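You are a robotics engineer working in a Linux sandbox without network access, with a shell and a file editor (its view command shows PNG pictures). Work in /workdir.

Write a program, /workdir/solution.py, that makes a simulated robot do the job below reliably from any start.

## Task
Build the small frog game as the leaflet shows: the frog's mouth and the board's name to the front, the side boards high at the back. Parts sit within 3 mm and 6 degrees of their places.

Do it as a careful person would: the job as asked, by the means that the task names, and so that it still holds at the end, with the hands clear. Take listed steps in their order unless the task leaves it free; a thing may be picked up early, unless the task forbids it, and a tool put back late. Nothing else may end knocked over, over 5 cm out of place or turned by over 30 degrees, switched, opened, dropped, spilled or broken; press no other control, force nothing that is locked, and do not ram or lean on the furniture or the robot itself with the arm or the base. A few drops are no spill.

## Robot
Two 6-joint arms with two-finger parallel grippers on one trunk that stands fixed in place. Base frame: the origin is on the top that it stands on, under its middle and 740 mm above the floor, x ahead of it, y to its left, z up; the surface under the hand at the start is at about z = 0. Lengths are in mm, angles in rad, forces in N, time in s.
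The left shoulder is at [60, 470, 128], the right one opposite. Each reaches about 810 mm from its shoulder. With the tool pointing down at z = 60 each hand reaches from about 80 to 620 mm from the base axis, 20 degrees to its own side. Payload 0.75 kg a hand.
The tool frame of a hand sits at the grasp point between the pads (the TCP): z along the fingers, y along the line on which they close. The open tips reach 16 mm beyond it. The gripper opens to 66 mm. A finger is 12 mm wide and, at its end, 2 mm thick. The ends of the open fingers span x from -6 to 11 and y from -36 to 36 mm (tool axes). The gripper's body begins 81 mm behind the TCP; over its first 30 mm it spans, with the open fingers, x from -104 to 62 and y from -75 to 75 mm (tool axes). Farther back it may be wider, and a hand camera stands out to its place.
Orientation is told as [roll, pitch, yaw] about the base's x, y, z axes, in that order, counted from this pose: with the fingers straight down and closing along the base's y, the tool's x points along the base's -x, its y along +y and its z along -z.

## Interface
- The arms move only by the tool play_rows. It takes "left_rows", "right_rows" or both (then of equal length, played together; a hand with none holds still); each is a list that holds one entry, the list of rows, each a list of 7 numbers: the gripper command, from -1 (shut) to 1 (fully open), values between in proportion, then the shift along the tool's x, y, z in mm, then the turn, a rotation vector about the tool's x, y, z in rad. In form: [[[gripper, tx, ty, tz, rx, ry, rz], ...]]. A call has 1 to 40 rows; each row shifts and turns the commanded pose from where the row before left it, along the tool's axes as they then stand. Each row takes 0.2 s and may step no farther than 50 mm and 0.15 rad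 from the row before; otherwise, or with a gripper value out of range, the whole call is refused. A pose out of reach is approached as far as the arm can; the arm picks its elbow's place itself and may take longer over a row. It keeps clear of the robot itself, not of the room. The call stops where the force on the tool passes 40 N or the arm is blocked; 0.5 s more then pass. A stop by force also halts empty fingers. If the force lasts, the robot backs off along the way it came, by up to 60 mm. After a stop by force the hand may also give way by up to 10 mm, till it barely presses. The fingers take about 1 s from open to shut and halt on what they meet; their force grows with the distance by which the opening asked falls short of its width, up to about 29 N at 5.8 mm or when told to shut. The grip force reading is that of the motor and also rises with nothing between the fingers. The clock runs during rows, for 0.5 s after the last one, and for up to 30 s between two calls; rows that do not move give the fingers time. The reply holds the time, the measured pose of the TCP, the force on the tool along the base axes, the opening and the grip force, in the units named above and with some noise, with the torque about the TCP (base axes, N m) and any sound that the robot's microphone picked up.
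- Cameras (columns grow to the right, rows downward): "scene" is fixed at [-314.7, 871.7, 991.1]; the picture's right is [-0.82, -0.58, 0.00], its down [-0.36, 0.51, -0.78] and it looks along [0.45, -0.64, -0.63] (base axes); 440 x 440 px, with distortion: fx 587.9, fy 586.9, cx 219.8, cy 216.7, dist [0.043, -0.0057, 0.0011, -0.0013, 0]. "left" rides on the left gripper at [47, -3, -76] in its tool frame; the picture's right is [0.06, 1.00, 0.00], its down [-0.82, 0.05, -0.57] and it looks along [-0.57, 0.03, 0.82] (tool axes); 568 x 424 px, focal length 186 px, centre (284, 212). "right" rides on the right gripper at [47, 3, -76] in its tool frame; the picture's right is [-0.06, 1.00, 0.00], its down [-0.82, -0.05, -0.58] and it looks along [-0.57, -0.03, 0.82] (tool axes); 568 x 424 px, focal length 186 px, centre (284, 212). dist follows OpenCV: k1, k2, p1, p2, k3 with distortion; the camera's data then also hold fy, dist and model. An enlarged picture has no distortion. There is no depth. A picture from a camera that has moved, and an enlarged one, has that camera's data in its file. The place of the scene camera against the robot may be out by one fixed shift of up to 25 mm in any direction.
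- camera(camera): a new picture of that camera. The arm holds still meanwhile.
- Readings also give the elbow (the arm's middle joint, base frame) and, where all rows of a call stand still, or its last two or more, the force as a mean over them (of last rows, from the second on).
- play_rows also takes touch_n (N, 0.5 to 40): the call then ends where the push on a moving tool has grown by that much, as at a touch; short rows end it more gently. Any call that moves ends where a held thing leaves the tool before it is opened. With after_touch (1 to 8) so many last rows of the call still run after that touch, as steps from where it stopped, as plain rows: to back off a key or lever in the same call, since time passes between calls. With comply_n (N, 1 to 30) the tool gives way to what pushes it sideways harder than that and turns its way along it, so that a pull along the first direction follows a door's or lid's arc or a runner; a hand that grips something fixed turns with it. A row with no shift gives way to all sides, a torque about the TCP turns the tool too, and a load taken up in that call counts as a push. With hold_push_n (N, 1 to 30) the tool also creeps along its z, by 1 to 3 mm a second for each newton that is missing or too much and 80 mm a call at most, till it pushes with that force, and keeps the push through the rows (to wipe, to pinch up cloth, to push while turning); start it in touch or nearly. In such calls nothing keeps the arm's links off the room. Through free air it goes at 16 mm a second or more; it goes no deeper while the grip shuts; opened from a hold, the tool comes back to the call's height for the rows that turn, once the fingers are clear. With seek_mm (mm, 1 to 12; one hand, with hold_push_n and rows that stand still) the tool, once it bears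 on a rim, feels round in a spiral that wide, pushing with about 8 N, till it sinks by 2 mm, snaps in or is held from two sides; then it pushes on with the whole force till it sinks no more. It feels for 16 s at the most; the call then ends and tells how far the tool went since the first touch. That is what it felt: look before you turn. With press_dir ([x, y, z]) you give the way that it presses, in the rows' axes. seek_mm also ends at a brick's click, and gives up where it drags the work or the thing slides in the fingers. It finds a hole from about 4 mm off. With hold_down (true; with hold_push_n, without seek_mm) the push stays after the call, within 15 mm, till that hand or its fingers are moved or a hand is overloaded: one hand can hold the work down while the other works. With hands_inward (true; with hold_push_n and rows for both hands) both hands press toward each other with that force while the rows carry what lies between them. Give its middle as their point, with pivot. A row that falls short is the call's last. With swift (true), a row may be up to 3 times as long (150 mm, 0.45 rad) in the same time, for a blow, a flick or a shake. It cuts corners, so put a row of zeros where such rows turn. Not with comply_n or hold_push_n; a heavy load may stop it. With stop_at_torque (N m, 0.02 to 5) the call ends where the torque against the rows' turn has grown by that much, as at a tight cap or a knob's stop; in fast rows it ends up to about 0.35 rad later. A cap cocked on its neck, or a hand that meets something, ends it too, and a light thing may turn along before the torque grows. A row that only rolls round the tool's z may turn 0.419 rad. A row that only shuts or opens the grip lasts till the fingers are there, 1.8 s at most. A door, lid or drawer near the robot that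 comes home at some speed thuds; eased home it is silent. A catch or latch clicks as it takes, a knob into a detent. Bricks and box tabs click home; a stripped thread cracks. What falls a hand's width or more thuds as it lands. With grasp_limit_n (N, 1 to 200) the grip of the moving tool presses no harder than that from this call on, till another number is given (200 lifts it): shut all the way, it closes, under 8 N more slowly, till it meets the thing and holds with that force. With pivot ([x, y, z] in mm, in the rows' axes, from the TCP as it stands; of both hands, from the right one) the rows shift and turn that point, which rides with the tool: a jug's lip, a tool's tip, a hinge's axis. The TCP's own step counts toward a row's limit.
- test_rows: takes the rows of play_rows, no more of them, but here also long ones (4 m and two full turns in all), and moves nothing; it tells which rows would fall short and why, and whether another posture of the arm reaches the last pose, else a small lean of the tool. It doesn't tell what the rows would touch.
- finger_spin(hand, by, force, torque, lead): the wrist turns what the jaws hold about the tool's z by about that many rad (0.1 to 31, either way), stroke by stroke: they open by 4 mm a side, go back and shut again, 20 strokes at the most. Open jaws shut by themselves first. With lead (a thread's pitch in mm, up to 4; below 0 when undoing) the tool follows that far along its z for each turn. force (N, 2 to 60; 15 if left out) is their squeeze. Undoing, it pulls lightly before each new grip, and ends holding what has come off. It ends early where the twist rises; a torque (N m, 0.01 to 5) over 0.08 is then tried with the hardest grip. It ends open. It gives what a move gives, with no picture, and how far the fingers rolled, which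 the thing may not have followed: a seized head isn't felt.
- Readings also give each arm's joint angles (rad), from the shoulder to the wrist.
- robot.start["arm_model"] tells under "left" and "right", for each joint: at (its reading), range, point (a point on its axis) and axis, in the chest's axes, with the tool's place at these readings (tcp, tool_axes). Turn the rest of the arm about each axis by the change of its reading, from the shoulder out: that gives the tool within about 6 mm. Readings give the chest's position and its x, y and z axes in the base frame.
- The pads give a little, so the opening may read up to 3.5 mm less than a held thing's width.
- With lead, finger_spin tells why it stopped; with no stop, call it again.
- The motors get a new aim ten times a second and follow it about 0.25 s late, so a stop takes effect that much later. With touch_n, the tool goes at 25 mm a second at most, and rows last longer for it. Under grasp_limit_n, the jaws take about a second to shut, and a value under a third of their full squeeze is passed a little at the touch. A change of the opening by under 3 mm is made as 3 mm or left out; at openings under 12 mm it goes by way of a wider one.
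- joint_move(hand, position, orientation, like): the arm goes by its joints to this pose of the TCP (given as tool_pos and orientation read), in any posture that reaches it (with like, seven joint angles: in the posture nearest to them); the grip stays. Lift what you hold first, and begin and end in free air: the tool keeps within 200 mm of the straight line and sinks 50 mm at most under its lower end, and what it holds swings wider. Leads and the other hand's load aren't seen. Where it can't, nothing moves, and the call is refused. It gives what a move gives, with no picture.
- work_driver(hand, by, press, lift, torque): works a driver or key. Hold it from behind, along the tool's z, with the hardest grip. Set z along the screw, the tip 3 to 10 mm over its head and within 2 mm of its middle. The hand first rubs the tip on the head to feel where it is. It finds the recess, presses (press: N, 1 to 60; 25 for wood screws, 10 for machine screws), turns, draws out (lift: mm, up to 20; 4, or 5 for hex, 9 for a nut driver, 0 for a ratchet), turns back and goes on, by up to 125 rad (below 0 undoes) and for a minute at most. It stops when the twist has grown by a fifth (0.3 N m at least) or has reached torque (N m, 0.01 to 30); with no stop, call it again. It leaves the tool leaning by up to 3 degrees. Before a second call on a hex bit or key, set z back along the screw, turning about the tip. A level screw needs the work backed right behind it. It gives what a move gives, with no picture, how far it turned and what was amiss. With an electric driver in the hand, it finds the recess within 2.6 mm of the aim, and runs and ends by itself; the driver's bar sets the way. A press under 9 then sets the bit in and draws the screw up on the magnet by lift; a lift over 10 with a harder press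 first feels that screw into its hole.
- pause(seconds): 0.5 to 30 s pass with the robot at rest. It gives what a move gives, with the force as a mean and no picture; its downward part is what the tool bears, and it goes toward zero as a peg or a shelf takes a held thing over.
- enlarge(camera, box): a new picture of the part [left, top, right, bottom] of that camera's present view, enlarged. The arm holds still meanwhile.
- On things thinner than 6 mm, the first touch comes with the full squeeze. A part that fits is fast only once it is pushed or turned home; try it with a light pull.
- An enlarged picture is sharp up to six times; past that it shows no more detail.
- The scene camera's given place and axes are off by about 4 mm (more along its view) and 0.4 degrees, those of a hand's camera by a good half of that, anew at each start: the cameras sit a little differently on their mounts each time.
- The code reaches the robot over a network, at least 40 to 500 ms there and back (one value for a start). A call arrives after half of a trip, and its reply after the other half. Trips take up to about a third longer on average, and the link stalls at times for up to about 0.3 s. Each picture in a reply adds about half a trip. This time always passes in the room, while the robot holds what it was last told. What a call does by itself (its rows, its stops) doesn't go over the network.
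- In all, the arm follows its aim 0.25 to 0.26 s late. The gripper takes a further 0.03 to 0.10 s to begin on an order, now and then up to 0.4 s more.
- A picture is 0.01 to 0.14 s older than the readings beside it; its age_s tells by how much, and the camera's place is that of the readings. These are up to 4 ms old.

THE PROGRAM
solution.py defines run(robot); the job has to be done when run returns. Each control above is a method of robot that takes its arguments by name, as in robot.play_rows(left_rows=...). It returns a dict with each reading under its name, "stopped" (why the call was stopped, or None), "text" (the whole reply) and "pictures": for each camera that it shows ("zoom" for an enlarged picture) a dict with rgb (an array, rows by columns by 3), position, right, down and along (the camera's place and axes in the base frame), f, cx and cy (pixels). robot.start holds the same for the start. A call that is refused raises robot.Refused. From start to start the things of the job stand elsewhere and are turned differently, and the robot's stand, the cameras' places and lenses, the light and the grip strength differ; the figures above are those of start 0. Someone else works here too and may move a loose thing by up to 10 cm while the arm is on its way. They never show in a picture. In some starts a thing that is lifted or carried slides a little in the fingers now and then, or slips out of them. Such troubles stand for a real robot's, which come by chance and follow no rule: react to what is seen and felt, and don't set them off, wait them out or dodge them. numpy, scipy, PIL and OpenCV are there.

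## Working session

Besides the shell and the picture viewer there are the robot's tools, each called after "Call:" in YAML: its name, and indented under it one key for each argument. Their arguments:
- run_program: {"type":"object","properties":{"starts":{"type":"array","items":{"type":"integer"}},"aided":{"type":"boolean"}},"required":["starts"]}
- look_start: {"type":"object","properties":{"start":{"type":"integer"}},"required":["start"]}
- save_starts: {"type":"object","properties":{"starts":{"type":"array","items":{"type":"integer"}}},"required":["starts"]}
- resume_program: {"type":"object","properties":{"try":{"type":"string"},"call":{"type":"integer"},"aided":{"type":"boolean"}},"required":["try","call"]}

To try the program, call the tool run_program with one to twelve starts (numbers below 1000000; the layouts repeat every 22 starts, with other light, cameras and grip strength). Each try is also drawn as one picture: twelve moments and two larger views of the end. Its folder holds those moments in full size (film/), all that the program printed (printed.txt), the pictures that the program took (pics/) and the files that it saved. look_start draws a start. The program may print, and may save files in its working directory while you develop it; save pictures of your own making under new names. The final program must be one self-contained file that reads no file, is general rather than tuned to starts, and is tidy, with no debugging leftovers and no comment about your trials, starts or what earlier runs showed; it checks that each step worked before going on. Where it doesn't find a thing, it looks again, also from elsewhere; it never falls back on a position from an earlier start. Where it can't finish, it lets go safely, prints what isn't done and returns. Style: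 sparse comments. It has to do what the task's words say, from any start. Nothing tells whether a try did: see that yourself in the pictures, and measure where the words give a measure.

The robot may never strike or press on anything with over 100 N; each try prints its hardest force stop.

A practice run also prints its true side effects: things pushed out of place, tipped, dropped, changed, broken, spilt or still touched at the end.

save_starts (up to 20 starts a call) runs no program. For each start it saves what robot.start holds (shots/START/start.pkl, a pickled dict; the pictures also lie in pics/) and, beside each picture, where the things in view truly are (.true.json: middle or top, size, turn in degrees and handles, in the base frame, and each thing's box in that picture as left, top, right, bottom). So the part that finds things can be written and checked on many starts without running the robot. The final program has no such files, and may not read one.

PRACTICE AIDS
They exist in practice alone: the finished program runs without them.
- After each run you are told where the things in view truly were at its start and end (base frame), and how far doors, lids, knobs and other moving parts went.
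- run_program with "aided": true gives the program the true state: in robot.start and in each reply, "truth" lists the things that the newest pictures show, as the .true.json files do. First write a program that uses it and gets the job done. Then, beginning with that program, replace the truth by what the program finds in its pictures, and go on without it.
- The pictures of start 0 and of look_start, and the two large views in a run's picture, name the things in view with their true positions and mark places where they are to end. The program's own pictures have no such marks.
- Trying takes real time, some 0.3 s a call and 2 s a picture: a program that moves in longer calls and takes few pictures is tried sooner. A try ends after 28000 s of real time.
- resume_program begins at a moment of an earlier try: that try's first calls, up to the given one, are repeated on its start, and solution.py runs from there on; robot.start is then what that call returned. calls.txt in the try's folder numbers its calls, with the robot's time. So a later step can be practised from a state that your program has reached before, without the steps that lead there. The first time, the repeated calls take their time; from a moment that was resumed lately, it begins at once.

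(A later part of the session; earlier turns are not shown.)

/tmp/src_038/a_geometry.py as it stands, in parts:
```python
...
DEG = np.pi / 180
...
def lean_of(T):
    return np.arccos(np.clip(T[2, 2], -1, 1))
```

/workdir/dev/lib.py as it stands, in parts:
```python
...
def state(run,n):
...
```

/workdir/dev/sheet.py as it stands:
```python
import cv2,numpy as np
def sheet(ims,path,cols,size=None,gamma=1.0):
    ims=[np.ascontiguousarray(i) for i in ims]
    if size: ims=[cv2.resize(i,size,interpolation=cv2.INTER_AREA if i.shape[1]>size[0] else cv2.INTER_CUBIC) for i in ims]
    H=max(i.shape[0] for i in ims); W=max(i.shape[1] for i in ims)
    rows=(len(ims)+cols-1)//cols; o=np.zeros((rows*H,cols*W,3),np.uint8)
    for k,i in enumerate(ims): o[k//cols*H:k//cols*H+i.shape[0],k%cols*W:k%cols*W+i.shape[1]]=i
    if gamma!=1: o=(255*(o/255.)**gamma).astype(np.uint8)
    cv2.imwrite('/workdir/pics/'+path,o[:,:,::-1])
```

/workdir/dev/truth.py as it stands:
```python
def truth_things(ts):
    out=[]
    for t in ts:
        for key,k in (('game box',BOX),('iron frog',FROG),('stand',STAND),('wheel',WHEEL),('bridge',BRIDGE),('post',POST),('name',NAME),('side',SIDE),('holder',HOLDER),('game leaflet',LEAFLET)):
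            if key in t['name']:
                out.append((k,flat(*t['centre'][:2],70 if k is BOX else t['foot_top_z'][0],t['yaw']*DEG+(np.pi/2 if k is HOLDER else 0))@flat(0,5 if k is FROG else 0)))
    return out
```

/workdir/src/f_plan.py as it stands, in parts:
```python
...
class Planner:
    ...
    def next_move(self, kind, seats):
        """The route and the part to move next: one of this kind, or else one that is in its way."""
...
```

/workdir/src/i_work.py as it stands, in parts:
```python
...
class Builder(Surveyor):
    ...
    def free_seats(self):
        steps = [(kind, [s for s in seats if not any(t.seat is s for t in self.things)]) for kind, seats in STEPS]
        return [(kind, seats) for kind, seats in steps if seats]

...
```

```bash
cd /workdir; cat src/i_work.py; cat dev/hook.py
```

```text
# -------------------------------------------------------------------- work

PATIENCE = 20
STRAIGHT = np.array([2.0] * 3 + [4.7 * DEG] * 3)
PROP_LEAN = 8.8 * DEG  # the fingers taper by 6 degrees


def holding(arm, width):
    return 0.35 * width < arm.width < width + 4


class Builder(Surveyor):
    """Takes the parts to their seats."""

    def __init__(self, robot):
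        super().__init__(robot)
        self.surveyed, self.box_lost, self.aim = False, False, None
        self.inspected, self.squared = [], []

    def check_box(self, arm):
        if not self.sight_box(arm):
            self.box_lost = True
            raise Trouble("the box isn't where it was")

    def enter(self, arm, T):
        """Takes the open fingers round a part, to the tool pose T."""
        if not arm.reaches(T):
            raise Trouble("that grasp is too near the robot")
        before = backed(T, 45)
        arm.line(before)
        arm.settle(before, 2, tries=3)
        arm.follow(line(before, T, 6))
        if arm.settle(T, 1.5, tries=4) > 3.5:
            raise Trouble("the hand doesn't get round the part")

    def take(self, arm, part, grasp):
        self.enter(arm, part.T @ grasp.T)
        off = difference(arm.T, part.T @ grasp.T) * (1, 0, 1, 0, 1, 0)
        arm.grip(0)
        if not holding(arm, grasp.width):
            self.let_go(arm, grasp.opening)
            raise Trouble(f"the {part.kind.name} was missed")
        part.carrier, part.local, part.grasp = arm, step(off) @ inverse(grasp.T), grasp

    def let_go(self, arm, opening):
        arm.relax()
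        arm.grip(min(opening, FULL_OPEN))
        arm.friction.unsettle(0.005)
        arm.line(backed(arm.T, APPROACH), 8)

    def pick(self, part, route):
        arm, grasp, planned = route.arm, route.grasp, part.T
        self.aim = arm, planned @ grasp.T
        self.rest(self.partner(arm))
        arm.opening = grasp.opening
        self.travel(arm, backed(planned @ grasp.T, APPROACH))
        if part.carrier is self.box:
            self.sight_box(arm)
        if not self.sight_standing(arm, part):
            self.lose(part)
            raise Trouble(f"the {part.kind.name} isn't where it was")
        room = self.room(part)
        if not near(part.T, planned, 25, 0.3) or self.strain(arm, room, part.T @ grasp.T, grasp.opening, 30, False) == np.inf:
            raise Trouble(f"the {part.kind.name} has moved")
        self.take(arm, part, grasp)
        arm.friction.unsettle(0.008)
        rise = next((h for h in (80, 55) if self.strain(arm, room, arm.T, part.width, h, False) < np.inf), 30)
        arm.line(shifted(arm.T, rise * (part.T[:3, 2] if part.kind in BOARDS else EZ)), 8)

    def hand_over(self, board, route):
        giver, taker, grasp = route.arm, route.taker.arm, route.taker.grasp
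        self.aim = giver, route.goal @ inverse(board.local)
        self.rest(taker)
        self.travel(*self.aim)
        self.face(taker, board)
        if not self.sight_held(taker, board):
            raise Trouble("the board isn't seen in the hand")
        T = board.T @ grasp.T
        if (self.strain(taker, self.room(board), T, grasp.opening, 0, False) == np.inf
                or min(self.clearance(taker, Room(giver.bodies()), backed(T, d), 30) for d in (0, APPROACH)) < 12):
            raise Trouble("the board has shifted in the hand")
        self.aim = taker, T
        taker.opening = grasp.opening
        self.travel(taker, backed(T, APPROACH))
        self.take(taker, board, grasp)
        self.let_go(giver, grasp.opening)
        self.rest(giver)

    def set_down(self, arm, part, goal):
        """Lowers the part onto a plain surface; tells whether it got there, give or take a slide in the fingers."""
        for height in (10, 3, -4):
            arm.line(shifted(goal, height * EZ) @ inverse(part.local), 4, free=False)
            if (part.T - goal)[2, 3] > height + 7:
                break
        return (part.T - goal)[2, 3] < 25

    def lower(self, arm, part, goal, watcher=None):
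        """Lowers the part onto its seat, circling lightly where it catches; tells whether it went all the way.
        A board catches at the posts' tops and feet and then turns in the fingers, so it circles past both, watched."""
        centre, lever, depth = np.zeros(2), 4 * max(part.kind.ends[1, 0], 60), part.kind.depth

        def tool(height, x=0.0, y=0.0, yaw=0.0):
            return goal @ flat(centre[0] + x, centre[1] + y, height, yaw) @ inverse(part.local)

        def circle(top, bottom, radius):
            angles = np.arange(1, 25) * np.pi / 4
            arm.follow([tool(z, r * np.cos(a), r * np.sin(a), r * np.sin(0.6 * a) / lever) for z, a, r in
                        zip(np.linspace(top, bottom, 24), angles, radius * np.sin(angles / 6))], free=False)

        arm.follow(line(arm.T, tool(depth + 3), 4))
        arm.settle(tool(depth + 3), 1, apply(part.local, part.kind.ends), tries=2)
        last, rounds = depth + 3, [(3, 0), (4, 1.5), (5, 3), (6, 4), (7, 4), (5, 4.5), (8, 4.5)]
        for stage in [*np.arange(depth - 7, 1, -12), -4]:
            if watcher and last > depth:
                circle(depth + 1, depth - 4, 3)
                circle(depth - 4, depth - 10, 4)
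            elif watcher and last > POST_FOOT > stage:
                circle(last, stage, 3.5)
            else:
                arm.follow(line(tool(last), tool(stage), 3), free=False)
            while (off := difference(goal, part.T))[2] > max(stage, 0) + (2.5 if last > depth else 4):
                if not rounds:
                    return False
                radius, push = rounds.pop(0)
                if watcher and stage < POST_FOOT:
                    self.sight_held(watcher, part)
                    centre[0] += 2 * np.sign(difference(goal, part.T)[4])
                    arm.follow(line(arm.T, tool(POST_FOOT + 12), 3), free=False)
                    circle(POST_FOOT + 7, POST_FOOT - 7, 3)
                    arm.follow(line(tool(POST_FOOT - 7), tool(stage), 3), free=False)
                else:
                    centre -= 0.6 * np.clip(off[:2], -3, 3)
                    height = max(stage, off[2] - 8) - push
                    circle(height, height, radius)
            if watcher and stage == depth - 19 and self.tipped(watcher, part):
                return False
            last = stage
        return True

    def place(self, part, route):
        arm, kind, seating = route.arm, part.kind, route.seat is not None
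        depth = kind.depth * seating
        seat = inverse(self.box.T) @ route.goal
        on_box = route.goal[2, 3] > BOX_TOP - 1

        def hover(height):
            return shifted(self.box.T @ seat, height * EZ) @ inverse(part.local)

        self.aim = arm, hover(0)
        watcher = self.partner(arm) if kind in BOARDS else arm
        self.rest(self.partner(arm))
        self.travel(arm, hover(depth + HOVER))
        self.box.nudge_box()
        if watcher is not arm:
            self.face(watcher, part)
        watched = watcher is not arm and self.sight_box(watcher)
        for looks in range(4):
            if on_box:
                (self.sight_box if watched else self.check_box)(arm)
            if not self.sight_held(watcher, part) and seating:
                raise Trouble(f"the {kind.name} isn't seen in the hand")
            if looks and near(arm.T, hover(depth + 10), 9, 0.05):
                break
            if not near(arm.T, hover(depth + 10), 70, 0.15) or self.strain(
                    arm, self.room(part), hover(0), part.width + 12, depth + 10, False) == np.inf:
                self.aim = None
                raise Trouble(f"the {kind.name} has shifted in the hand")
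            arm.settle(hover(depth + 10), 2, tries=2)
        if not arm.reaches(hover(0)):
            raise Trouble("that place is too near the robot")
        try:
            goal = self.box.T @ seat
            down = self.lower(arm, part, goal, None if watcher is arm else watcher) if seating else self.set_down(arm, part, goal)
        except Stopped:
            down = False
        if not down:
            rise = route.goal[2, 3] + depth + 10 - apply(part.T, kind.bulk.corners)[:, 2].min()
            arm.follow(line(arm.T, shifted(arm.T, rise * EZ), 5), free=False)
            raise Trouble(f"the {kind.name} won't go in")
        part.put(self.box.T @ seat, self.box if on_box else None)
        part.seat = route.seat
        self.let_go(arm, part.width + 12)
        if seating:
            self.trim(part, 0 if kind is WHEEL else 3, watcher)
        elif lean_of(route.goal) > 0.05:
            self.lose(part)

    def trim(self, part, tries, arm=None):
        """Checks a seated part and sets it straight, till it is or that many tries have gone on it."""
        while (out := np.abs(off := self.inspect(part, arm)) > STRAIGHT).any() and self.squared.count(part) < tries:
            self.squared.append(part)
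            if out[0] or out[5]:
                arm = self.square(part, off)
            if part.kind is WHEEL:
                self.prop(part)
                arm = None

    def inspect(self, part, arm=None):
        """Looks, from up to three sides, whether the part is on its seat, and tells how it lies in its play there."""
        kind, middle, fits = part.kind, pose(p=part.kind.shape.middle), []
        board = kind in BOARDS
        for slant in ((None, 0.9, -0.9) if board else (None, 0.4, -0.4))[arm is None:]:
            arm = arm if slant is None else self.close_look(kind, part.T, slant, part)
            if arm and self.sight_box(arm):
                rounds = [[part.moved(a * kind.play) for a in ((0, 0.15, -0.15) if kind.play.any() else (0,))],
                          [shifted(part.T, z * EZ) for z in np.arange(4, kind.depth + 4, 6)]]
                fits.append(self.sight([arm], part, [(r, GROOVED if board else SEATED) for r in rounds], 12))
                off = difference(part.T @ middle, fits[-1].T @ middle)
                seen = fits[-1].share > (0.35 if board else 0.5)
                if seen and near(step(off * (1, 1, 1, *(1 - kind.play[3:]))), np.eye(4), 6, 6 * DEG):
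                    return off * kind.play
                if board and fits[-1].share > 0.75:
                    break
        else:
            if len(fits) < 2:
                return np.zeros(6)
        fit = max(fits, key=lambda f: f.merit)
        if fit.share > 0.55:
            part.put(fit.T, self.box)
            part.seat = None
        else:
            self.lose(part)
        raise Trouble(f"the {kind.name} doesn't sit right")

    def approach(self, part, route):
        """Takes the open fingers round a seated part; returns the arm and its pose."""
        if route is None:
            raise Trouble(f"no way to set the {part.kind.name} straight")
        arm, T = self.aim = route.arm, route.goal @ route.grasp.T
        on_box = inverse(self.box.T) @ T
        self.rest(self.partner(arm))
        arm.opening = route.grasp.width + 12
        self.travel(arm, backed(T, APPROACH))
        self.check_box(arm)
        self.enter(arm, self.box.T @ on_box)
        return arm, self.box.T @ on_box

    def square(self, part, off):
        """Grips a part that is off in its seat's play, and takes it to the middle."""
        arm, _ = self.approach(part, cheapest(self.holds(part.kind.twists, part.moved(off), self.room(part), 0, False, True)))
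        opening = arm.opening
        arm.grip(0)
        arm.settle(part.T @ inverse(part.moved(off)) @ arm.T, 0.8, tries=2, free=False)
        self.let_go(arm, opening)
        return arm

    def prop(self, wheel):
        """Pushes the wheel upright with the flat of a finger, and its axle to the side of the slot, where it can't roll."""
        room, pushes = self.room(wheel), {}
        for sign in (1, -1):
            push = 12.5 * sign * np.cross(wheel.T[:3, 0], EZ)
            for route in self.holds(WHEEL.twists, wheel.moved(np.eye(6)[3] * sign * PROP_LEAN), room, 0, False, True):
                if self.clearance(route.arm, room, shifted(route.goal @ route.grasp.T, push), 54) > 1:
                    pushes[route] = push
        route = cheapest(pushes)
        arm, T = self.approach(wheel, route)
        arm.line(shifted(T, pushes[route]), 1.5, free=False)
        arm.grip(54)
        arm.line(T, 3, free=False)
        arm.line(backed(T, APPROACH), 8)
        arm.robot.pause(seconds=4)

    def free_seats(self):
        steps = [(kind, [s for s in seats if not any(t.seat is s for t in self.things)]) for kind, seats in STEPS]
        return [(kind, seats) for kind, seats in steps if seats]

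    def advance(self):
        """Does the next thing that is due; tells whether the job is done."""
        due, unchecked = self.free_seats(), [t for t in self.things if t.seat is not None and t not in self.inspected]
        if not self.surveyed:
            self.survey()
            self.surveyed = True
        elif self.box_lost:
            self.find_box()
            self.box_lost = False
        elif self.lost is not None:
            self.scan()
        elif due:
            kind, seats = due[0]
            parts = [t for t in self.loose() if t.kind is kind]
            if not parts:
                self.lost = self.box.T[:3, 3]
                return False
            self.unseen = [item for item in self.unseen if item[0] is not LOW_THINGS]
            route, part = self.next_move(kind, seats) or (None, parts[0])
            if route is None:
                if not any(map(self.load, self.arms)):
                    self.lose(part)
                raise Trouble(f"no way to bring the {kind.name} to its seat")
            if part.carrier not in self.arms:
                self.pick(part, route)
            (self.hand_over if route.taker else self.place)(part, route)
        else:
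            for part in sorted(unchecked, key=lambda t: t.kind is WHEEL):
                self.trim(part, 6)
                self.inspected.append(part)
            for arm in self.arms:
                self.rest(arm)
            return True
        return False

    def recover(self):
        """Notes what has left a hand, and draws an empty hand back from what it's close to."""
        for arm in self.arms:
            part = self.load(arm)
            arm.relax()
            if part and not holding(arm, part.width):
                print(f"the {part.kind.name} has slipped out of the hand")
                self.lose(part)
            if not self.load(arm):
                arm.grip(FULL_OPEN if part else max(arm.opening, min(arm.width + 12, FULL_OPEN)))
                if self.clearance(arm, self.room(), arm.T, arm.width) < 12 and arm.slack(backed(arm.T, 55)) > 0:
                    arm.line(backed(arm.T, 55), 8)

    def put_down(self, arm):
        part = self.load(arm)
        if part:
            room = self.room(part)
            T = next(T for poses in self.stops(part, room, rest=on_tips(np.eye(4), part.hold.grasp)) for T in poses
                     if self.strain(arm, room, T @ inverse(part.local), part.width + 12, HOVER, False) < np.inf)
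            self.travel(arm, shifted(T @ inverse(part.local), HOVER * EZ))
            self.set_down(arm, part, T)
            part.put(T)
            self.let_go(arm, part.width + 12)
        self.rest(arm)

    def attempt(self, action, *arguments):
        self.aim = None
        try:
            return action(*arguments)
        except (Trouble, StopIteration, self.arms[0].robot.Refused) as trouble:
            print(trouble)
            self.failures += [self.aim] if self.aim else []
            if action != self.recover:
                self.attempt(self.recover)
            return False

    def build(self):
        most, tries = 0, 0
        while tries < PATIENCE and self.vain_scans < 4:
            if self.attempt(self.advance):
                print("the frog game is built")
                return
            seated = sum(t.seat is not None for t in self.things)
            most, tries = max(most, seated), 0 if seated > most else tries + 1
        for arm in self.arms:
            self.attempt(self.put_down, arm)
        print("not in place:", ", ".join(f"{len(seats)} x {kind.name}" for kind, seats in self.free_seats()) or "unchecked")


def run(robot):
    Builder(robot).build()

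# ---- development hook
import pickle, time, traceback, sys
np.set_printoptions(precision=1, suppress=True, linewidth=200)
LOG = []
class Spy:
    def __init__(s, robot): s.robot, s.start, s.Refused, s.n, s.truth, s.last, s.pics = robot, robot.start, robot.Refused, 0, robot.start.get('truth'), robot.start, 0
    def __getattr__(s, name):
        f = getattr(s.robot, name)
        def call(**k):
            r = f(**k); s.n += 1; s.pics += name in ('camera', 'enlarge')
            if r.get('truth') and name in ('camera', 'enlarge'): s.truth = r['truth']
            if name == 'play_rows': s.last = r
            if r.get('stopped'): say('STOP', r['stopped'], r.get('left_tool_pos'), r.get('right_tool_pos'), r.get('left_grip_width'), r.get('right_grip_width'))
            return r
        return call
SPY = None; W = None
OUT = open('log.txt', 'w')
def say(*a): print(f'[{SPY.n}]', *a, file=OUT, flush=True)
def f6(d): return f'{np.round(d[:3],1)} {np.round(d[3:]/DEG,1)}'
def true_near(kind, T):
    if not SPY.truth: return None
    c = [U @ flat(0, 0, 0, 2*np.pi*k/kind.turns) for K, U in truth_things(SPY.truth) if K is kind for k in range(kind.turns)]
    return min(c, key=lambda U: np.linalg.norm(difference(T, U) * [1,1,1,30,30,30]), default=None)
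NAMES = {id(k.shape): k for k in (BOX, FROG, STAND, WHEEL, BRIDGE, POST, NAME, SIDE, HOLDER, LEAFLET)}
_search = search
def search(views, shape, guesses, doubt, others, reach, **k):
    fit = _search(views, shape, guesses, doubt, others, reach, **k); kind = NAMES[id(shape)]
    caller = sys._getframe(1).f_code.co_name
    if caller == 'sight': caller = sys._getframe(2).f_code.co_name
    if caller == 'identify' or kind is LEAFLET: return fit
    U = true_near(kind, fit.T) if fit.share > .3 else None
    say(f'  #{len(LOG)} {caller} {kind.name} share {fit.share:.2f} n {fit.count} moved', f6(difference(guesses[0], fit.T)), '' if U is None else '| vs truth ' + f6(difference(U, fit.T)))
    LOG.append(dict(tag=caller, kind=kind.name, views=[pack(v, o) for v, o in zip(views, others)], fit=fit.T, share=fit.share, guesses=guesses, doubt=doubt, reach=reach, kw=k, truth=SPY.truth, call=SPY.n))
    return fit
def pack(v, others):
    if not hasattr(v, 'png'): v.png = cv2.imencode('.png', v.rgb)[1]
    return dict(png=v.png, f=v.f, centre=v.centre, T=v.T, others=[(s.solids, T, m) for s, T, m in others])
def wrap(cls, name, after=None, before=None):
    f = getattr(cls, name)
    def g(s, *a, **k):
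        if before: before(s, *a, **k)
        r = f(s, *a, **k)
        if after: after(s, r, *a, **k)
        return r
    setattr(cls, name, g)
def tilt(T): return round(np.arccos(-T[2, 2]) / DEG)
wrap(Planner, 'next_move', lambda s, r, *a: r and say('PLAN', r[1].kind.name, r[0].arm.side, 'from', r[1].T[:3, 3], 'to', r[0].goal[:3, 3], 'tilt', tilt(r[1].T @ r[0].grasp.T), 'cost %.1f' % r[0].cost, 'handover' if r[0].taker else 'stop lean %.0f' % (lean_of(r[0].goal) / DEG) if r[0].seat is None else '', 't %.0f' % SPY.last['time']))
wrap(Watcher, 'travel', lambda s, r, arm, goal: say(' travel', arm.side, goal[:3, 3], 'off', f6(difference(goal, arm.T))))
wrap(Calibration, 'update', lambda s, r, *a: r or say('  box sighting REJECTED'))
wrap(Arm, 'grip', lambda s, r, o: say(' grip', s.side, o, '->', s.width))
wrap(Arm, 'settle', lambda s, r, T, tol, *a, **k: say('  settle %.1f/%.1f' % (r, tol)))
_follow = Arm.follow
def follow(s, poses, free=True):
    _follow(s, poses, free)
    fr = sys._getframe(1)
    if fr.f_code.co_name == 'circle': fr = sys._getframe(2)
    if fr.f_code.co_name == 'lower' and not free:
        say('  circle' if len(poses) == 24 else '  lower', fr.f_locals['stage'], 'at', f6(difference(fr.f_locals['goal'], fr.f_locals['part'].T)), 'F', np.array(SPY.last[s.side + '_wrist_force']), 'w', s.width)
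Arm.follow = follow
wrap(Builder, 'lower', lambda s, r, *a: r or say('  BLOCKED'))
STATES = {}
SEATS = [s for _, ss in STEPS for s in ss]
def dump_state(W):
    who = lambda c: None if c is None else 'box' if c is W.box else W.arms.index(c)
    st = {k: v for k, v in W.arms[0].robot.start.items() if k not in ('pictures', 'text', 'truth')}
    st['pictures'] = {c: {k: v for k, v in p.items() if k != 'rgb'} for c, p in W.arms[0].robot.start['pictures'].items()}
    return pickle.dumps(dict(start=st, place=W.box.place, cov=W.box.cov, extra={k: v for k, v in vars(W).items() if k not in ('arms', 'box', 'things', 'views', 'survey', 'unseen', 'fixed', 'robot', 'body', 'failures', 'hints', 'aim', 'inspected', 'squared')},
        arms=[dict(error=a.error, fs=a.friction.state, fc=a.friction.cov, opening=a.opening, read=a.read, width=a.width, command=a.command, adrift=a.adrift, angles=a.angles) for a in W.arms],
        things=[(t.kind.name, t.local, who(t.carrier), next((i for i, s in enumerate(SEATS) if s is t.seat), None), t.grasp and vars(t.grasp)) for t in W.things]))
def load_state(robot, blob):
    global SPY, W
    d = pickle.loads(blob); SPY = Spy(robot); SPY.start = d['start']
    for p in SPY.start['pictures'].values(): p['rgb'] = np.zeros((424, 568, 3), np.uint8)
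    SPY.last = {**d['start'], **robot.start}
    W = Builder(SPY); W.box.place, W.box.cov = d['place'], d['cov']; vars(W).update(d['extra']); W.things = []
    for a, s in zip(W.arms, d['arms']):
        a.friction.state, a.friction.cov = s.pop('fs'), s.pop('fc'); vars(a).update({'adrift': False, **s})
    for name, local, who, seat, width in d['things']:
        t = Thing(next(k for k in NAMES.values() if k.name == name)); t.local = local; t.grasp = Grasp(**width) if isinstance(width, dict) else Grasp(None, width, width + 12) if width else None
        t.carrier = None if who is None else W.box if who == 'box' else W.arms[who]; t.seat = None if seat is None else SEATS[seat]; W.things.append(t)
def remember(*a, **k): STATES[SPY.n] = dump_state(W)
wrap(Planner, 'next_move', before=remember)
wrap(Builder, 'place', before=remember)
wrap(Builder, 'recover', before=lambda s: (say('TROUBLE', sys.exc_info()[1], 't %.0f' % SPY.last['time']), remember()))
wrap(Surveyor, 'scan', before=lambda s: (say('SCAN', s.lost, [t.kind.name for t in s.missing()]), remember()))
def log_tile(s, arm, view):
    LOG.append(dict(tag='tile', kind=None, views=[pack(view, s.blockers(None, arm))], share=0, truth=SPY.truth, call=SPY.n, side=arm.side, box=s.box.T, known=[(t.kind.name, t.T) for t in s.known()]))
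    say(f'  #{len(LOG)-1} tile', arm.side, view.T[:3, 3], [(t['name'], t['centre'], t['yaw'], t['tilt']) for t in SPY.truth or [] if t['tilt'] > 3])
wrap(Surveyor, 'discover', before=log_tile)
def log_admit(s, r, view, others, kind, fit):
    U = true_near(kind, fit.T)
    if r or fit.share > .5 and fit.count > 40: say('   ', 'ADMIT' if r else 'lead', kind.name, 'share %.2f n %d fill %.2f' % (fit.share, fit.count, view.fill(kind, fit.T, others)), fit.T[:3, 3], '' if U is None else '| vs truth ' + f6(difference(U, fit.T)))
wrap(Surveyor, 'admit', log_admit)
wrap(Surveyor, 'find_leaflet', lambda s, r, *a: say('LEAFLET', [t.T[:3, 3] if true_near(LEAFLET, t.T) is None else f6(difference(true_near(LEAFLET, t.T), t.T)) for t in s.known() if t.kind is LEAFLET]))
wrap(Builder, 'square', before=lambda s, p, a: (say('SQUARE', p.kind.name), remember()))
wrap(Builder, 'prop', before=lambda s, p: (say('PROP', p.kind.name), remember()))
wrap(Builder, 'inspect', lambda s, r, p, *a: say(' inspected', p.kind.name, 'off %.1f turned %.1f' % (r[0], r[3:].sum() / DEG), [(t['centre'], t['yaw'], t['tilt']) for t in SPY.truth or [] if t['name'].endswith(p.kind.name) and np.linalg.norm(t['centre'][:2] - p.T[:2, 3]) < 30]))
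RESUME = None
def main(W): W.build()
def run(robot):
    global SPY, W
    t0 = time.time()
    if RESUME: load_state(robot, RESUME[1]); SPY.n = RESUME[0]
    else: SPY = Spy(robot); W = Builder(SPY)
    try: main(W)
    except Exception: print(traceback.format_exc()[-400:]); say(traceback.format_exc())
    finally:
        say('END', [(t['name'], t['centre'], t['yaw'], t['tilt']) for t in SPY.truth or []])
        pickle.dump(LOG, open('log.pkl', 'wb')); pickle.dump(STATES, open('states.pkl', 'wb')); print('calls', SPY.n, 'pics', SPY.pics, 'real %.0f cpu %.0f' % (time.time() - t0, time.process_time()))
        for a in W.arms: say(a.side, np.round(a.error * 1e3, 0), np.round(a.friction.state.T * 1e3, 1))
```

```bash
cd /workdir; cat src/d_vision.py; cat dev/lib.py; cat /tmp/t_nw.py; cat dev/check.py; cat dev/resume.py; ls runs | tail -40
```

```text
# ------------------------------------------------------------------ vision

PAD = 28
TONES = np.float32([[1 / 3, 2, 0.75], [1 / 3, -2, 0.75], [1 / 3, 0, -1.5]])
HUES = np.float32([[1 / 3, 1, 0], [1 / 3, -1, 1], [1 / 3, 0, -1]])


class View:
    """A picture with its focal length, its centre and its camera's pose T; with a tint, only its edges count."""

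    def __init__(self, rgb, f, centre, T, tint=None):
        self.rgb, self.f, self.centre, self.T, self.tint = rgb, f, centre, T, tint
        self.size = np.array(rgb.shape[1::-1])
        self.soft = cv2.GaussianBlur(rgb.astype(np.float32), (0, 0), 0.7) + 14
        self.tones = np.log(self.soft) @ TONES
        self.gate = np.ones(rgb.shape[:2], np.float32) if tint is None else cv2.dilate(self.likeness(tint), np.ones((5, 5)))
        self.maps = {}

    @staticmethod
    def of(picture):
        axes = np.array([picture["right"], picture["down"], picture["along"]]).T
        return View(np.asarray(picture["rgb"]), picture["f"], np.array([picture["cx"], picture["cy"]]) - 0.5,
                    pose(turn(turn_vector(axes)), picture["position"]))

    def hues(self):
        """Lightness and yellowness against the surroundings, and redness against grey wood."""
        hues = np.log(self.soft) @ HUES
        small = np.clip((cv2.resize(hues, (71, 53), interpolation=cv2.INTER_AREA) + (-2, 0, 1)) * 64, 0, 255)
        ground = cv2.resize(cv2.medianBlur(small.astype(np.uint8), 19), tuple(self.size)) / 64 - (-2, 0, 1)
        return (hues - ground * (1, 0, 1) - (0, 0.17, 0)).astype(np.float32)

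    def likeness(self, tint):
        weights, low, high = tint
        return np.clip((self.hues @ np.float32(weights) - low) / (high - low), 0, 1)

    def fill(self, kind, T, others):
        """How much of what shows of the part at T has its tint."""
        inside = self.silhouette(kind.shape, T) > 0
        pixels = np.argwhere(inside)[::7, ::-1]
        depth = apply(inverse(self.T) @ T, kind.shape.middle)[2] - min(kind.shape.radius, 30)
        u, v = pixels[self.sees(self.T[:3, 3] + self.rays(pixels) * depth, others)].T
        return self.likeness(kind.tint)[v, u].sum() / (len(u) + 1)

    def of_kind(self, kind):
        if kind in BOARDS and kind not in self.maps:
            self.maps[kind] = View(self.rgb, self.f, self.centre, self.T, kind.tint)
        return self.maps.get(kind, self)

    def coarse(self, point, grain):
        """The picture shrunk till a pixel is about that many mm wide at the point."""
        n = int(np.clip(grain * self.f / np.linalg.norm(point - self.T[:3, 3]), 1, 4))
        w, h = self.size // n
        rgb = cv2.resize(self.rgb[:h * n, :w * n], (w, h), interpolation=cv2.INTER_AREA)
        return self if n == 1 else View(rgb, self.f / n, (self.centre + 0.5) / n - 0.5, self.T, self.tint)

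    def project(self, points):
        P = apply(inverse(self.T), points)
        z = np.maximum(P[..., 2:], 1e-3)
        return P[..., :2] / z * self.f + self.centre

    def rays(self, pixels):
        xy = (np.asarray(pixels, float) - self.centre) / self.f
        return np.concatenate([xy, np.ones_like(xy[..., :1])], axis=-1) @ self.T[:3, :3].T

    def onto(self, pixels, z):
        d = self.rays(pixels)
        return self.T[:3, 3] + d * (z - self.T[2, 3]) / np.minimum(d[..., 2:], -1e-3)

    def inside(self, pixels, border=2):
        return ((pixels > border) & (pixels < self.size - 1 - border)).all(axis=-1)

    def sees(self, points, others, border=2):
        ok = self.inside(self.project(points), border)
        for shape, T, margin in others:
            back, index = inverse(T), np.flatnonzero(ok)
            if len(index):
                ok[index] = ~shape.hides(apply(back, points[index]), apply(back, self.T[:3, 3]), margin)
        return ok

    def edge_maps(self, cell):
        """Edge strength in eight directions, on a grid of that many pixels."""
        if cell not in self.maps:
            small = cv2.resize(self.tones, None, fx=1 / cell, fy=1 / cell, interpolation=cv2.INTER_AREA)
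            gx, gy = (cv2.Sobel(small, cv2.CV_32F, *d) / 4 for d in ((1, 0), (0, 1)))
            across = [np.linalg.norm(gx * np.cos(a) + gy * np.sin(a), axis=2) for a in np.arange(8) * np.pi / 8]
            clear = [np.maximum(across[k] - across[k - 4], 0) for k in range(8)]
            gate = cv2.resize(self.gate, None, fx=1 / cell, fy=1 / cell, interpolation=cv2.INTER_AREA)
            self.maps[cell] = [np.pad(cv2.GaussianBlur(gate * c / (c + 0.15), (0, 0), 0.8), PAD) for c in clear]
        return self.maps[cell]

    def silhouette(self, shape, T):
        mask = np.zeros(self.size[::-1], np.uint8)
        for solid in shape.solids:
            if apply(inverse(self.T) @ T, solid)[:, 2].min() > 1:
                uv = np.clip(self.project(apply(T, solid)), -20000, 20000)
                cv2.fillConvexPoly(mask, cv2.convexHull(np.round(uv * 8).astype(np.int32)), 1, shift=3)
        return mask


def sample(image, pixels):
    uv = np.ascontiguousarray(pixels, np.float32)
    return cv2.remap(image, uv[..., 0], uv[..., 1], cv2.INTER_LINEAR, borderMode=cv2.BORDER_REPLICATE)


def visible_edges(view, shape, T, others=()):
    """Indices of the edge samples in plain sight. others: (shape, pose, margin) of what may hide them."""
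    eye = apply(inverse(T), view.T[:3, 3])
    sight = unit(eye - shape.P)
    f1, f2 = np.sum(sight * shape.n1, axis=1), np.sum(sight * shape.n2, axis=1)
    ok = (-f1 * f2 > shape.depth / shape.bore * (1 - f2 ** 2)) | (shape.sharp & (np.minimum(f1, f2) > 0.1))
    ok &= view.inside(view.project(apply(T, shape.P))) & (np.abs(np.sum(sight * shape.tangent, axis=1)) < 0.97)
    index = np.flatnonzero(ok)
    P = shape.P + sight * (shape.depth / np.maximum(np.abs(f2), 0.05))[:, None]
    for other, where, margin in [(shape, T, -0.15), *others]:
        if len(index):
            local = inverse(where) @ T
            index = index[~other.hides(apply(local, P[index]), apply(local, eye), margin)]
    return index


def edge_frames(view, shape, T, index):
    P = shape.P[index]
    uv = view.project(apply(T, P))
    along = unit(view.project(apply(T, P + 0.1 * shape.tangent[index])) - uv)
    normal = along[:, ::-1] * [1, -1]
    outward = view.project(apply(T, P + 0.1 * (shape.n1[index] + shape.n2[index]))) - uv
    return uv, along, np.where(np.sum(normal * outward, axis=1, keepdims=True) < 0, -normal, normal)


def edge_profiles(view, uv, along, normal, reach, pale):
    """The colour change across each edge and its scatter along it, at offsets of -reach to reach pixels."""
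    line = uv[:, None] + normal[:, None] * np.arange(-reach - 1, reach + 2)[None, :, None]
    rgb = np.array([sample(view.soft, line + along[:, None] * s) for s in (-2.4, -1.2, 0, 1.2, 2.4)])
    change = ((rgb[:, :, 2:] - rgb[:, :, :-2]) / rgb.mean(axis=(0, 2), keepdims=True)) @ TONES
    strength = np.linalg.norm(change.mean(axis=0), axis=2) * sample(view.gate, line[:, 1:-1])
    if pale:
        strength *= np.clip(2 - 10 * change.mean(axis=0) @ (1, 1, 0), 0, 1)
    return strength, np.sqrt(change.var(axis=0).sum(axis=2))


def find_edges(view, uv, along, normal, reach, pale=False):
    strength, scatter = edge_profiles(view, uv, along, normal, reach + 1, pale)
    mid, low, high = strength[:, 1:-1], strength[:, :-2], strength[:, 2:]
    grain = np.median(scatter, axis=1, keepdims=True)
    clear = np.maximum(mid - 0.02 - grain - 0.5 * scatter[:, 1:-1], 0)
    offsets = np.arange(-reach, reach + 1)
    merit = np.where((mid >= low) & (mid > high), clear / (clear + 0.2), 0) * np.exp(-0.7 * (offsets / reach) ** 2)
    rows, best = np.arange(len(uv)), merit.argmax(axis=1)
    a, b, c = low[rows, best], mid[rows, best], high[rows, best]
    offset = offsets[best] + np.clip(0.5 * (a - c) / np.minimum(a - 2 * b + c, -1e-6), -0.5, 0.5)
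    return offset, np.where(merit[rows, best] > 0, np.minimum(clear[rows, best] / 0.1, 1), 0)


class Fit:
    """A pose, the share of the visible edge samples that were found there, their count and the covariance."""

    def __init__(self, T, share=0.0, count=0, cov=None):
        self.T, self.share, self.count, self.cov = T, share, count, cov
        self.merit = share * count ** 0.3


def refine(views, shape, T, doubt, others, reaches, prior):
    """Moves the shape till its edges lie on those of the pictures; doubt is the prior's covariance."""
    weight = np.linalg.inv(doubt)
    for reach in reaches:
        found = []
        for view, hiding in zip(views, others):
            index = visible_edges(view, shape, T, hiding)
            if len(index):
                uv, along, normal = edge_frames(view, shape, T, index)
                offset, trust = find_edges(view, uv, along, normal, reach, shape.pale)
                found.append((view, shape.P[index], normal, uv + normal * offset[:, None], trust))
        if not found:
            return Fit(T)
        for scale in reach * np.array([0.6, 0.4, 0.3, 0.25]):
            H, g, good, count = weight.copy(), weight @ difference(T, prior), 0, 0
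            for view, P, normal, goal, trust in found:
                C = inverse(view.T) @ T
                Q = apply(C, P)
                xy = Q[:, :2] / Q[:, 2:]
                error = np.sum((goal - view.centre - xy * view.f) * normal, axis=1)
                pull = np.column_stack([normal, -np.sum(normal * xy, axis=1)]) * view.f / Q[:, 2:] @ C[:3, :3]
                J = np.hstack([pull, np.cross(P, pull)])
                w = trust / (1 + (error / scale) ** 2 / 2) ** 2 / (2 * scale) ** 2
                H += J.T @ (J * w[:, None])
                g += J.T @ (w * error)
                good += np.sum(np.minimum(2 * trust, 1) * (np.abs(error) < 1.2))
                count += len(P)
            T = T @ step(np.linalg.solve(H, g))
    return Fit(T, good / count, count, np.linalg.inv(H))


def best_shifts(view, shape, T, others, reach, keep=3):
    """The shifts in the picture, of up to reach pixels, that lay most of the shape's edges on edges."""
    index = visible_edges(view, shape, T, others)
    if len(index) < 10:
        return []
    index = index[::1 + len(index) // 200]
    uv, _, normal = edge_frames(view, shape, T, index)
    cell = max(1, round(reach / 16))
    maps = view.edge_maps(cell)
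    n = int(np.ceil(reach / cell))
    turns = np.round(np.arctan2(normal[:, 1], normal[:, 0]) / np.pi * 8).astype(int) % 8
    score = np.zeros((2 * n + 1, 2 * n + 1), np.float32)
    for (u, v), k in zip(np.round((uv + 0.5) / cell - 0.5).astype(int) + PAD, turns):
        score += maps[k][v - n:v + n + 1, u - n:u + n + 1]
    peaks = np.argwhere(score >= cv2.dilate(score, np.ones((5, 5))))
    peaks = sorted(peaks, key=lambda p: -score[tuple(p)])[:keep]
    return [(score[tuple(p)] / (len(uv) + 15), uv.mean(axis=0), (p[::-1] - n) * cell) for p in peaks]


def search(views, shape, guesses, doubt, others, reach, keep=4, grain=0.7):
    """Tries each guess at shifts of up to reach mm in the first view, and refines the best, coarsely at first."""
    middle = apply(guesses[0], shape.middle)
    rough = [view.coarse(middle, grain) for view in views]
    eye, trials = rough[0].T[:3, 3], []
    pixels = max(3, reach * rough[0].f / np.linalg.norm(middle - eye))
    for T in guesses:
        for score, uv, shift in best_shifts(rough[0], shape, T, others[0], pixels):
            R = turn(np.cross(unit(rough[0].rays(uv)), unit(rough[0].rays(uv + shift))))
            trials.append((score, pose(R, eye - R @ eye) @ T, T))
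    trials.sort(key=lambda t: -t[0])
    fits = [(refine(rough, shape, T, doubt, others, (6, 4, 3, 2), prior), prior) for _, T, prior in trials[:keep]]
    fits.sort(key=lambda f: -f[0].merit)
    fits = [refine(views, shape, fit.T, doubt, others, (3, 2, 2), prior) for fit, prior in fits[:1 + keep // 3]]
    return max(fits, key=lambda f: f.merit, default=Fit(guesses[0]))
import glob,pickle,sys,json,time
for _f in sorted(glob.glob('/workdir/src/[a-x]_*.py')): exec(compile(open(_f).read(),_f,'exec'))
sys.path.insert(0,'/workdir/dev')
from sheet import sheet
np.set_printoptions(precision=2,suppress=True,linewidth=200)
KINDS={k.name:k for k in (BOX,FROG,STAND,WHEEL,BRIDGE,POST,NAME,SIDE,HOLDER,LEAFLET)}
def draw(view,items,others=(),s=2,gamma=1.):
    im=cv2.resize(view.rgb,None,fx=s,fy=s,interpolation=cv2.INTER_CUBIC)
    if gamma!=1: im=(255*(im/255.)**gamma).astype(np.uint8)
    for shape,T in items:
        i=visible_edges(view,shape,T,others)
        if not len(i): continue
        uv,al,n=edge_frames(view,shape,T,i); off,tr=find_edges(view,uv,al,n,2,shape.pale)
        for p,o,t in zip(uv,off,tr):
            cv2.circle(im,tuple(np.round(((p+.5)*s-.5)*8).astype(int)),8,(0,255,255) if abs(o)<1.2 and t>.2 else (255,0,255),-1,cv2.LINE_AA,3)
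    return im
def crop(view,shape,T,im,s=2,pad=15):
    uv=np.clip(view.project(apply(T,shape.corners)),0,view.size); a=np.maximum(uv.min(0)-pad,0); b=np.minimum(uv.max(0)+pad,view.size)
    a,b=(a*s).astype(int),(b*s).astype(int); return im[a[1]:b[1],a[0]:b[0]]
def outline(im,view,shape,T,s=2,col=(255,255,0)):
    m=cv2.resize(view.silhouette(shape,T),None,fx=s,fy=s,interpolation=cv2.INTER_NEAREST)
    cv2.drawContours(im,cv2.findContours(m,cv2.RETR_LIST,cv2.CHAIN_APPROX_NONE)[0],-1,col,1)
from scipy.spatial import cKDTree
def fitdims(build,P,free,data,rounds=5,reach=3,verbose=True,sig=[30,30,30,.2,.2,.2],ps=3.):
    """data: list of [views,T,others]"""
    for it in range(rounds):
        S=build(P); key=lambda s:np.hstack([s.P,s.n1+s.n2,np.abs(s.tangent)]); D=[]
        for k in free:
            S2=build({**P,k:P[k]+.01}); d,j=cKDTree(key(S2)).query(key(S)); D.append(np.where(d[:,None]<.1,(S2.P[j]-S.P)/.01,0))
        D=np.array(D); H=np.eye(len(free))/ps**2; g=np.zeros(len(free)); sh=[]
        for d in data:
            f=refine(d[0],S,d[1],spread(*sig),[d[2]]*len(d[0]),(reach,2),d[1]); d[1]=T=f.T; sh.append(f.share)
            Hh=np.zeros((6+len(free),)*2); Hh[:6,:6]=np.diag(1/np.array(sig)**2); gg=np.zeros(6+len(free))
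            for v in d[0]:
                i=visible_edges(v,S,T,d[2])
                if not len(i): continue
                uv,al,n=edge_frames(v,S,T,i); e,tr=find_edges(v,uv,al,n,reach); C=inverse(v.T)@T; Q=apply(C,S.P[i]); xy=Q[:,:2]/Q[:,2:]
                pull=np.column_stack([n,-np.sum(n*xy,1)])*v.f/Q[:,2:]@C[:3,:3]
                J=np.hstack([pull,np.cross(S.P[i],pull),np.einsum('knj,nj->nk',D[:,i],pull)]); w=tr/(1+(e/(reach*.4))**2/2)**2
                Hh+=J.T@(J*w[:,None]); gg+=J.T@(w*e)
            K=Hh[6:,:6]@np.linalg.inv(Hh[:6,:6]); H+=Hh[6:,6:]-K@Hh[:6,6:]; g+=gg[6:]-K@gg[:6]
        dx=np.linalg.solve(H,g)
        for k,x in zip(free,dx): P[k]+=float(np.clip(x,-1.5,1.5))
    sd=np.sqrt(np.diag(np.linalg.inv(H)))
    if verbose: print('share',np.round(np.percentile(sh,[0,50,100]),2),' '.join(f'{k}={P[k]:.2f}({s:.2f})' for k,s in zip(free,sd)))
    return build(P)
ALL=pickle.load(open('/workdir/dev/truth.pkl','rb'))
exec(open('/workdir/dev/truth.py').read())
def fitto(i,w,h): k=min(w/i.shape[1],h/i.shape[0]); return cv2.resize(i,None,fx=k,fy=k,interpolation=cv2.INTER_AREA)
def fitsheet(data,S,name='a.png',cols=3,size=500,gamma=.7):
    sheet([fitto(crop(d[0][0],S,d[1],draw(d[0][0],[(S,d[1])],d[2],gamma=gamma)),size,size*.75) for d in data],name,cols)
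class FakeRobot:
    def __init__(s,n): s.start=pickle.load(open(f'/workdir/shots/{n}/start.pkl','rb'))
def runlog(run):
    L=pickle.load(open(sorted(glob.glob(f'/workdir/runs/{run}*/log.pkl'),key=len)[0],'rb'))
    return L
_SH={}
def unpack(e):
    v=View(cv2.imdecode(e['png'],1),e['f'],e['centre'],e['T'])
    oth=[]
    for solids,T,m in e['others']:
        key=np.vstack(solids).round(2).tobytes()
        if key not in _SH: _SH[key]=Shape(solids,spacing=30)
        oth.append((_SH[key],T,m))
    return v,oth
def entry(e):
    vs=[unpack(x) for x in e['views']]
    return [v for v,_ in vs],KINDS.get(e['kind']),[o for _,o in vs]
def show(run,ids,name='a.png',cols=2,s=1.3,gamma=.75,cropped=False):
    L=runlog(run); ims=[]
    for i in ids:
        vs,k,oths=entry(L[i])
        for v,oth in zip(vs,oths):
            im=draw(v,[(k.shape,L[i]['fit'])] if k else [],oth,s=s,gamma=gamma)
            if cropped: im=fitto(crop(v,k.shape,L[i]['fit'],im,s=s,pad=25),500,400)
            im=np.ascontiguousarray(im); cv2.putText(im,f"{i} {L[i]['share']:.2f}",(4,16),0,.55,(255,255,255),2); ims.append(im)
    sheet(ims,name,cols)
def state(run,n):
    d=pickle.loads(pickle.load(open(sorted(glob.glob(f'/workdir/runs/{run}*/states.pkl'),key=len)[0],'rb'))[n])
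    class R: start=d['start']; Refused=ValueError
    for p in R.start['pictures'].values(): p['rgb']=np.zeros((424,568,3),np.uint8)
    W=Builder(R); W.box.place,W.box.cov=d['place'],d['cov']; vars(W).update(d['extra']); W.things=[]
    SEATS=[s for _,ss in STEPS for s in ss]
    for a,s in zip(W.arms,d['arms']):
        a.friction.state,a.friction.cov=s.pop('fs'),s.pop('fc'); vars(a).update(s)
    for name,local,who,seat,width in d['things']:
        t=Thing(KINDS[name]); t.local=local; t.grasp=Grasp(**width) if isinstance(width,dict) else Grasp(None,width,width+12) if width else None
        t.carrier=None if who is None else W.box if who=='box' else W.arms[who]; t.seat=None if seat is None else SEATS[seat]; W.things.append(t)
    return W
def tilt(T): return round(np.arccos(-T[2,2])/DEG)
import os; os.chdir('/workdir')
exec(open('dev/lib.py').read())
W=state('038_start38',249)
seats=W.free_seats()[0][1]
print('seats',[(W.box.T@s)[:3,3] for s in seats],'leaflet',[ (t.T[:3,3],yaw_of(t.T)/DEG) for t in W.things if t.kind is LEAFLET], len(W.unseen))
for t in W.loose():
    if t.kind is POST:
        hs=W.holds(t.kind.grasps,t.T,W.room(t),30,False)
        print(t.T[:3,3],lean_of(t.T),len(hs),[(h.arm.side,round(h.cost,1),tilt(t.T@h.grasp.T),h.grasp.T[:3,3].round()) for h in hs[:3]])
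        arm=W.arms[1]; rows=[]
        for g in t.kind.grasps:
            T=t.T@g.T; poses=[T,shifted(T,30*EZ),backed(T,APPROACH)]
            sl=min(arm.slack(P) for P in poses)
            if sl>-0.1: rows.append((round(min(W.clearance(arm,W.room(t),P,g.opening) for P in poses),1),round(sl,2),tilt(T),g.T[:3,3].round()))
        print('  ',sorted(rows,key=lambda r:-r[0])[:5])
for s in seats:
    g=W.box.T@s; print([ (r.arm.side,round(r.cost,1)) for r in W.holds(POST.grasps,g,W.room(),48,False,True)[:3]])
print('--- 44')
W=state('038_start44',719); part=next(filter(None,map(W.load,W.arms))); arm=part.carrier
print(arm.side, 'grasp',inverse(part.local)[:3,3], turn_vector(inverse(part.local)[:3,:3]@DOWN)/DEG, 'width',part.width)
seat=W.free_seats()[0][1][0]; goal=W.box.T@seat; T=goal@inverse(part.local); room=W.room(part)
print([(round(W.clearance(arm,room,P,18),1),round(arm.slack(P),2)) for P in (T,shifted(T,100*EZ),backed(T,70))])
takers=W.holds([g for g in SIDE.grasps],goal,room,100,False,True); print('takers',len(takers),{r.arm.side for r in takers})
"""check.py RUN... : deviations of the true end poses (END line of aided logs), or of pasted 'truly, at the end' lines on stdin."""
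import sys,re,glob,numpy as np
S={'frog':[(0,7,100,0,360)],'stand':[(0,-65,92,0,180)],'wheel':[(0,-65,103,0,180)],'bridge':[(x,-60,89,0,180) for x in (92,-92)],
   'post':[(x,y,105,0,90) for x in (143,-143) for y in (118,-118)],'name':[(0,118,124,0,360)],'side':[(x,0,104,90,360) for x in (143,-143)]}
def check(ts):
    b=next(t for t in ts if 'game box' in t[0]); a=np.radians(b[2]); R=np.array([[np.cos(a),np.sin(a)],[-np.sin(a),np.cos(a)]]); out=[]; n=0
    for name,c,yaw,tilt in ts:
        k=next((k for k in S if (' '+k) in name and 'game' not in name and 'holder' not in name),None)
        if not k: continue
        n+=1; p=np.r_[R@(np.array(c[:2])-b[1][:2]),c[2]]; s=min(S[k],key=lambda s:np.linalg.norm(p-s[:3]))
        d=np.linalg.norm(p-s[:3]); dy=(yaw-b[2]-s[3]+s[4]/2)%s[4]-s[4]/2
        out.append((k,d,dy,tilt))
    worst=max(out,key=lambda o:o[1]); wy=max(out,key=lambda o:abs(o[2])); wt=max(out,key=lambda o:o[3])
    return f'{n} parts; worst shift {worst[0]} {worst[1]:.1f}; yaw {wy[0]} {wy[2]:.0f}; tilt {wt[0]} {wt[3]} | '+' '.join(f'{k[:2]}{d:.1f}' for k,d,_,_ in out)
if sys.argv[1:]:
    for r in sorted(f for a in sys.argv[1:] for f in glob.glob(f'/workdir/runs/{a}*/log.txt')):
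        l=[x for x in open(r) if ' END ' in x][0]; print(r.split('/')[-2],check(eval(l.split(' END ')[1])))
else:
    for l in sys.stdin:
        ts=[(n.strip(),eval(c),float(y),0) for n,c,y in re.findall(r'([a-z ]+) middle (\[.*?\]), turned (-?[\d.]+)',l)]
        if ts: print(check(ts))
import sys,pickle,glob,zlib,base64
S=pickle.load(open(sorted(glob.glob(f'/workdir/runs/{sys.argv[1]}*/states.pkl'),key=len)[0],'rb'))
if len(sys.argv)<3: print(sorted(S)); sys.exit()
n=int(sys.argv[2])
open('/workdir/dev/_state.py','w').write(f"\nimport zlib,base64\nRESUME=({n},zlib.decompress(base64.b64decode({base64.b64encode(zlib.compress(S[n]))!r})))\n")
027_start3
027_start4
027_start5
027_start8
028_start0
029_start0
030_start4
031_start0
032_start17
033_start17
034_start3
035_start3
036_start22
036_start26
036_start27
036_start28
036_start29
036_start31
036_start32
036_start33
036_start34
036_start35
036_start37
036_start40
037_start27
037_start33
038_start23
038_start24
038_start25
038_start30
038_start36
038_start38
038_start39
038_start41
038_start44
038_start48
038_start49
038_start59
039_start44
040_start44
```

```bash
cd /workdir; cat > /tmp/t_chk.py <<'E'
import os; os.chdir('/workdir')
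exec(open('dev/lib.py').read())
for run,n in (('038_start24',172),('038_start44',719),('038_start38',249)):
    W=state(run,n); kind,seats=W.free_seats()[0]
    t=time.process_time(); m=W.next_move(kind,seats)
    print(run,kind.name,'held',[ (t_.kind.name,t_.carrier.side) for t_ in W.things if t_.carrier in W.arms], 'cpu %.1f'%(time.process_time()-t))
    if m:
        r,p=m; print('  ',r.arm.side,'cost',r.cost,'goal',r.goal[:3,3],'lean',lean_of(r.goal)/DEG,'seat',r.seat is not None,'taker',r.taker and r.taker.arm.side)
    else: print('  none')
E
python /tmp/t_chk.py; grep -h LEAFLET runs/03[68]_*/log.txt | cut -c1-120; grep -l "LEAFLET \[\]" runs/0*/log.txt
```

```text
038_start24 bridge held [('bridge', 'left')] cpu 2.0
   left cost 1.547949050719658 goal [140.   100.     5.43] lean 0.0 seat False taker None
038_start44 side board held [('side board', 'right')] cpu 0.6
  none
038_start38 post held [] cpu 0.3
   right cost 1.3434781238321443 goal [436.34 -43.82  70.  ] lean 0.0 seat True taker None
[23] LEAFLET ['[-5.7  5.6  0.7] [-0.1 -0.   1.3]']
[23] LEAFLET ['[ 4.   1.1 -0.5] [-0.   0.1 -1.2]']
[23] LEAFLET ['[-1.  -5.   0.7] [-0.1 -0.   0.7]']
[23] LEAFLET ['[4.  4.5 0.4] [-0.1  0.  -0.8]']
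[23] LEAFLET ['[0.5 0.  2. ] [-0.   0.2  0.4]']
[23] LEAFLET ['[ 0.9 -0.4  0.7] [-0.  -0.   0.2]']
[23] LEAFLET ['[-4.7  0.6  1.2] [-0.   0.1 -0.2]']
[23] LEAFLET ['[-5.3  5.3  0.8] [-0.1  0.2 -4. ]']
[23] LEAFLET ['[ 7.6 -8.   1.9] [-0.   0.  -0.3]']
[28] LEAFLET ['[7.  3.1 1.6] [-0.1  0.1 -1.1]']
[28] LEAFLET ['[ 0.4 -1.3  1.3] [-0.1 -0.  -0.5]']
[28] LEAFLET ['[-1.2 -1.1  2.1] [-0.1  0.1  0.1]']
[25] LEAFLET ['[-5.1 -2.8 -0. ] [-0.   0.  -0.7]']
[25] LEAFLET ['[-0.2  5.7  1.6] [-0.   0.   0.1]']
[25] LEAFLET []
[25] LEAFLET ['[-2.7  1.9  1.7] [-0.1  0.  -0.4]']
[25] LEAFLET ['[-8.9  3.8  1.5] [-0.1 -0.1  1. ]']
[25] LEAFLET []
[25] LEAFLET ['[-0.2  7.2  1.2] [-0.1 -0.   0.1]']
[25] LEAFLET ['[0.8 8.1 1.1] [-0.1 -0.1 -0.8]']
[25] LEAFLET ['[-4.3  5.8  1.2] [-0.1  0.1  0.9]']
[25] LEAFLET ['[ 5.4  2.4 -0.1] [ 0.  -0.1 -1. ]']
[25] LEAFLET ['[-2.2 -4.5  0.5] [-0.  -0.   0.7]']
[25] LEAFLET ['[2.4 1.1 0.9] [-0.1  0.  -0.5]']
runs/038_start25/log.txt
runs/038_start38/log.txt
```

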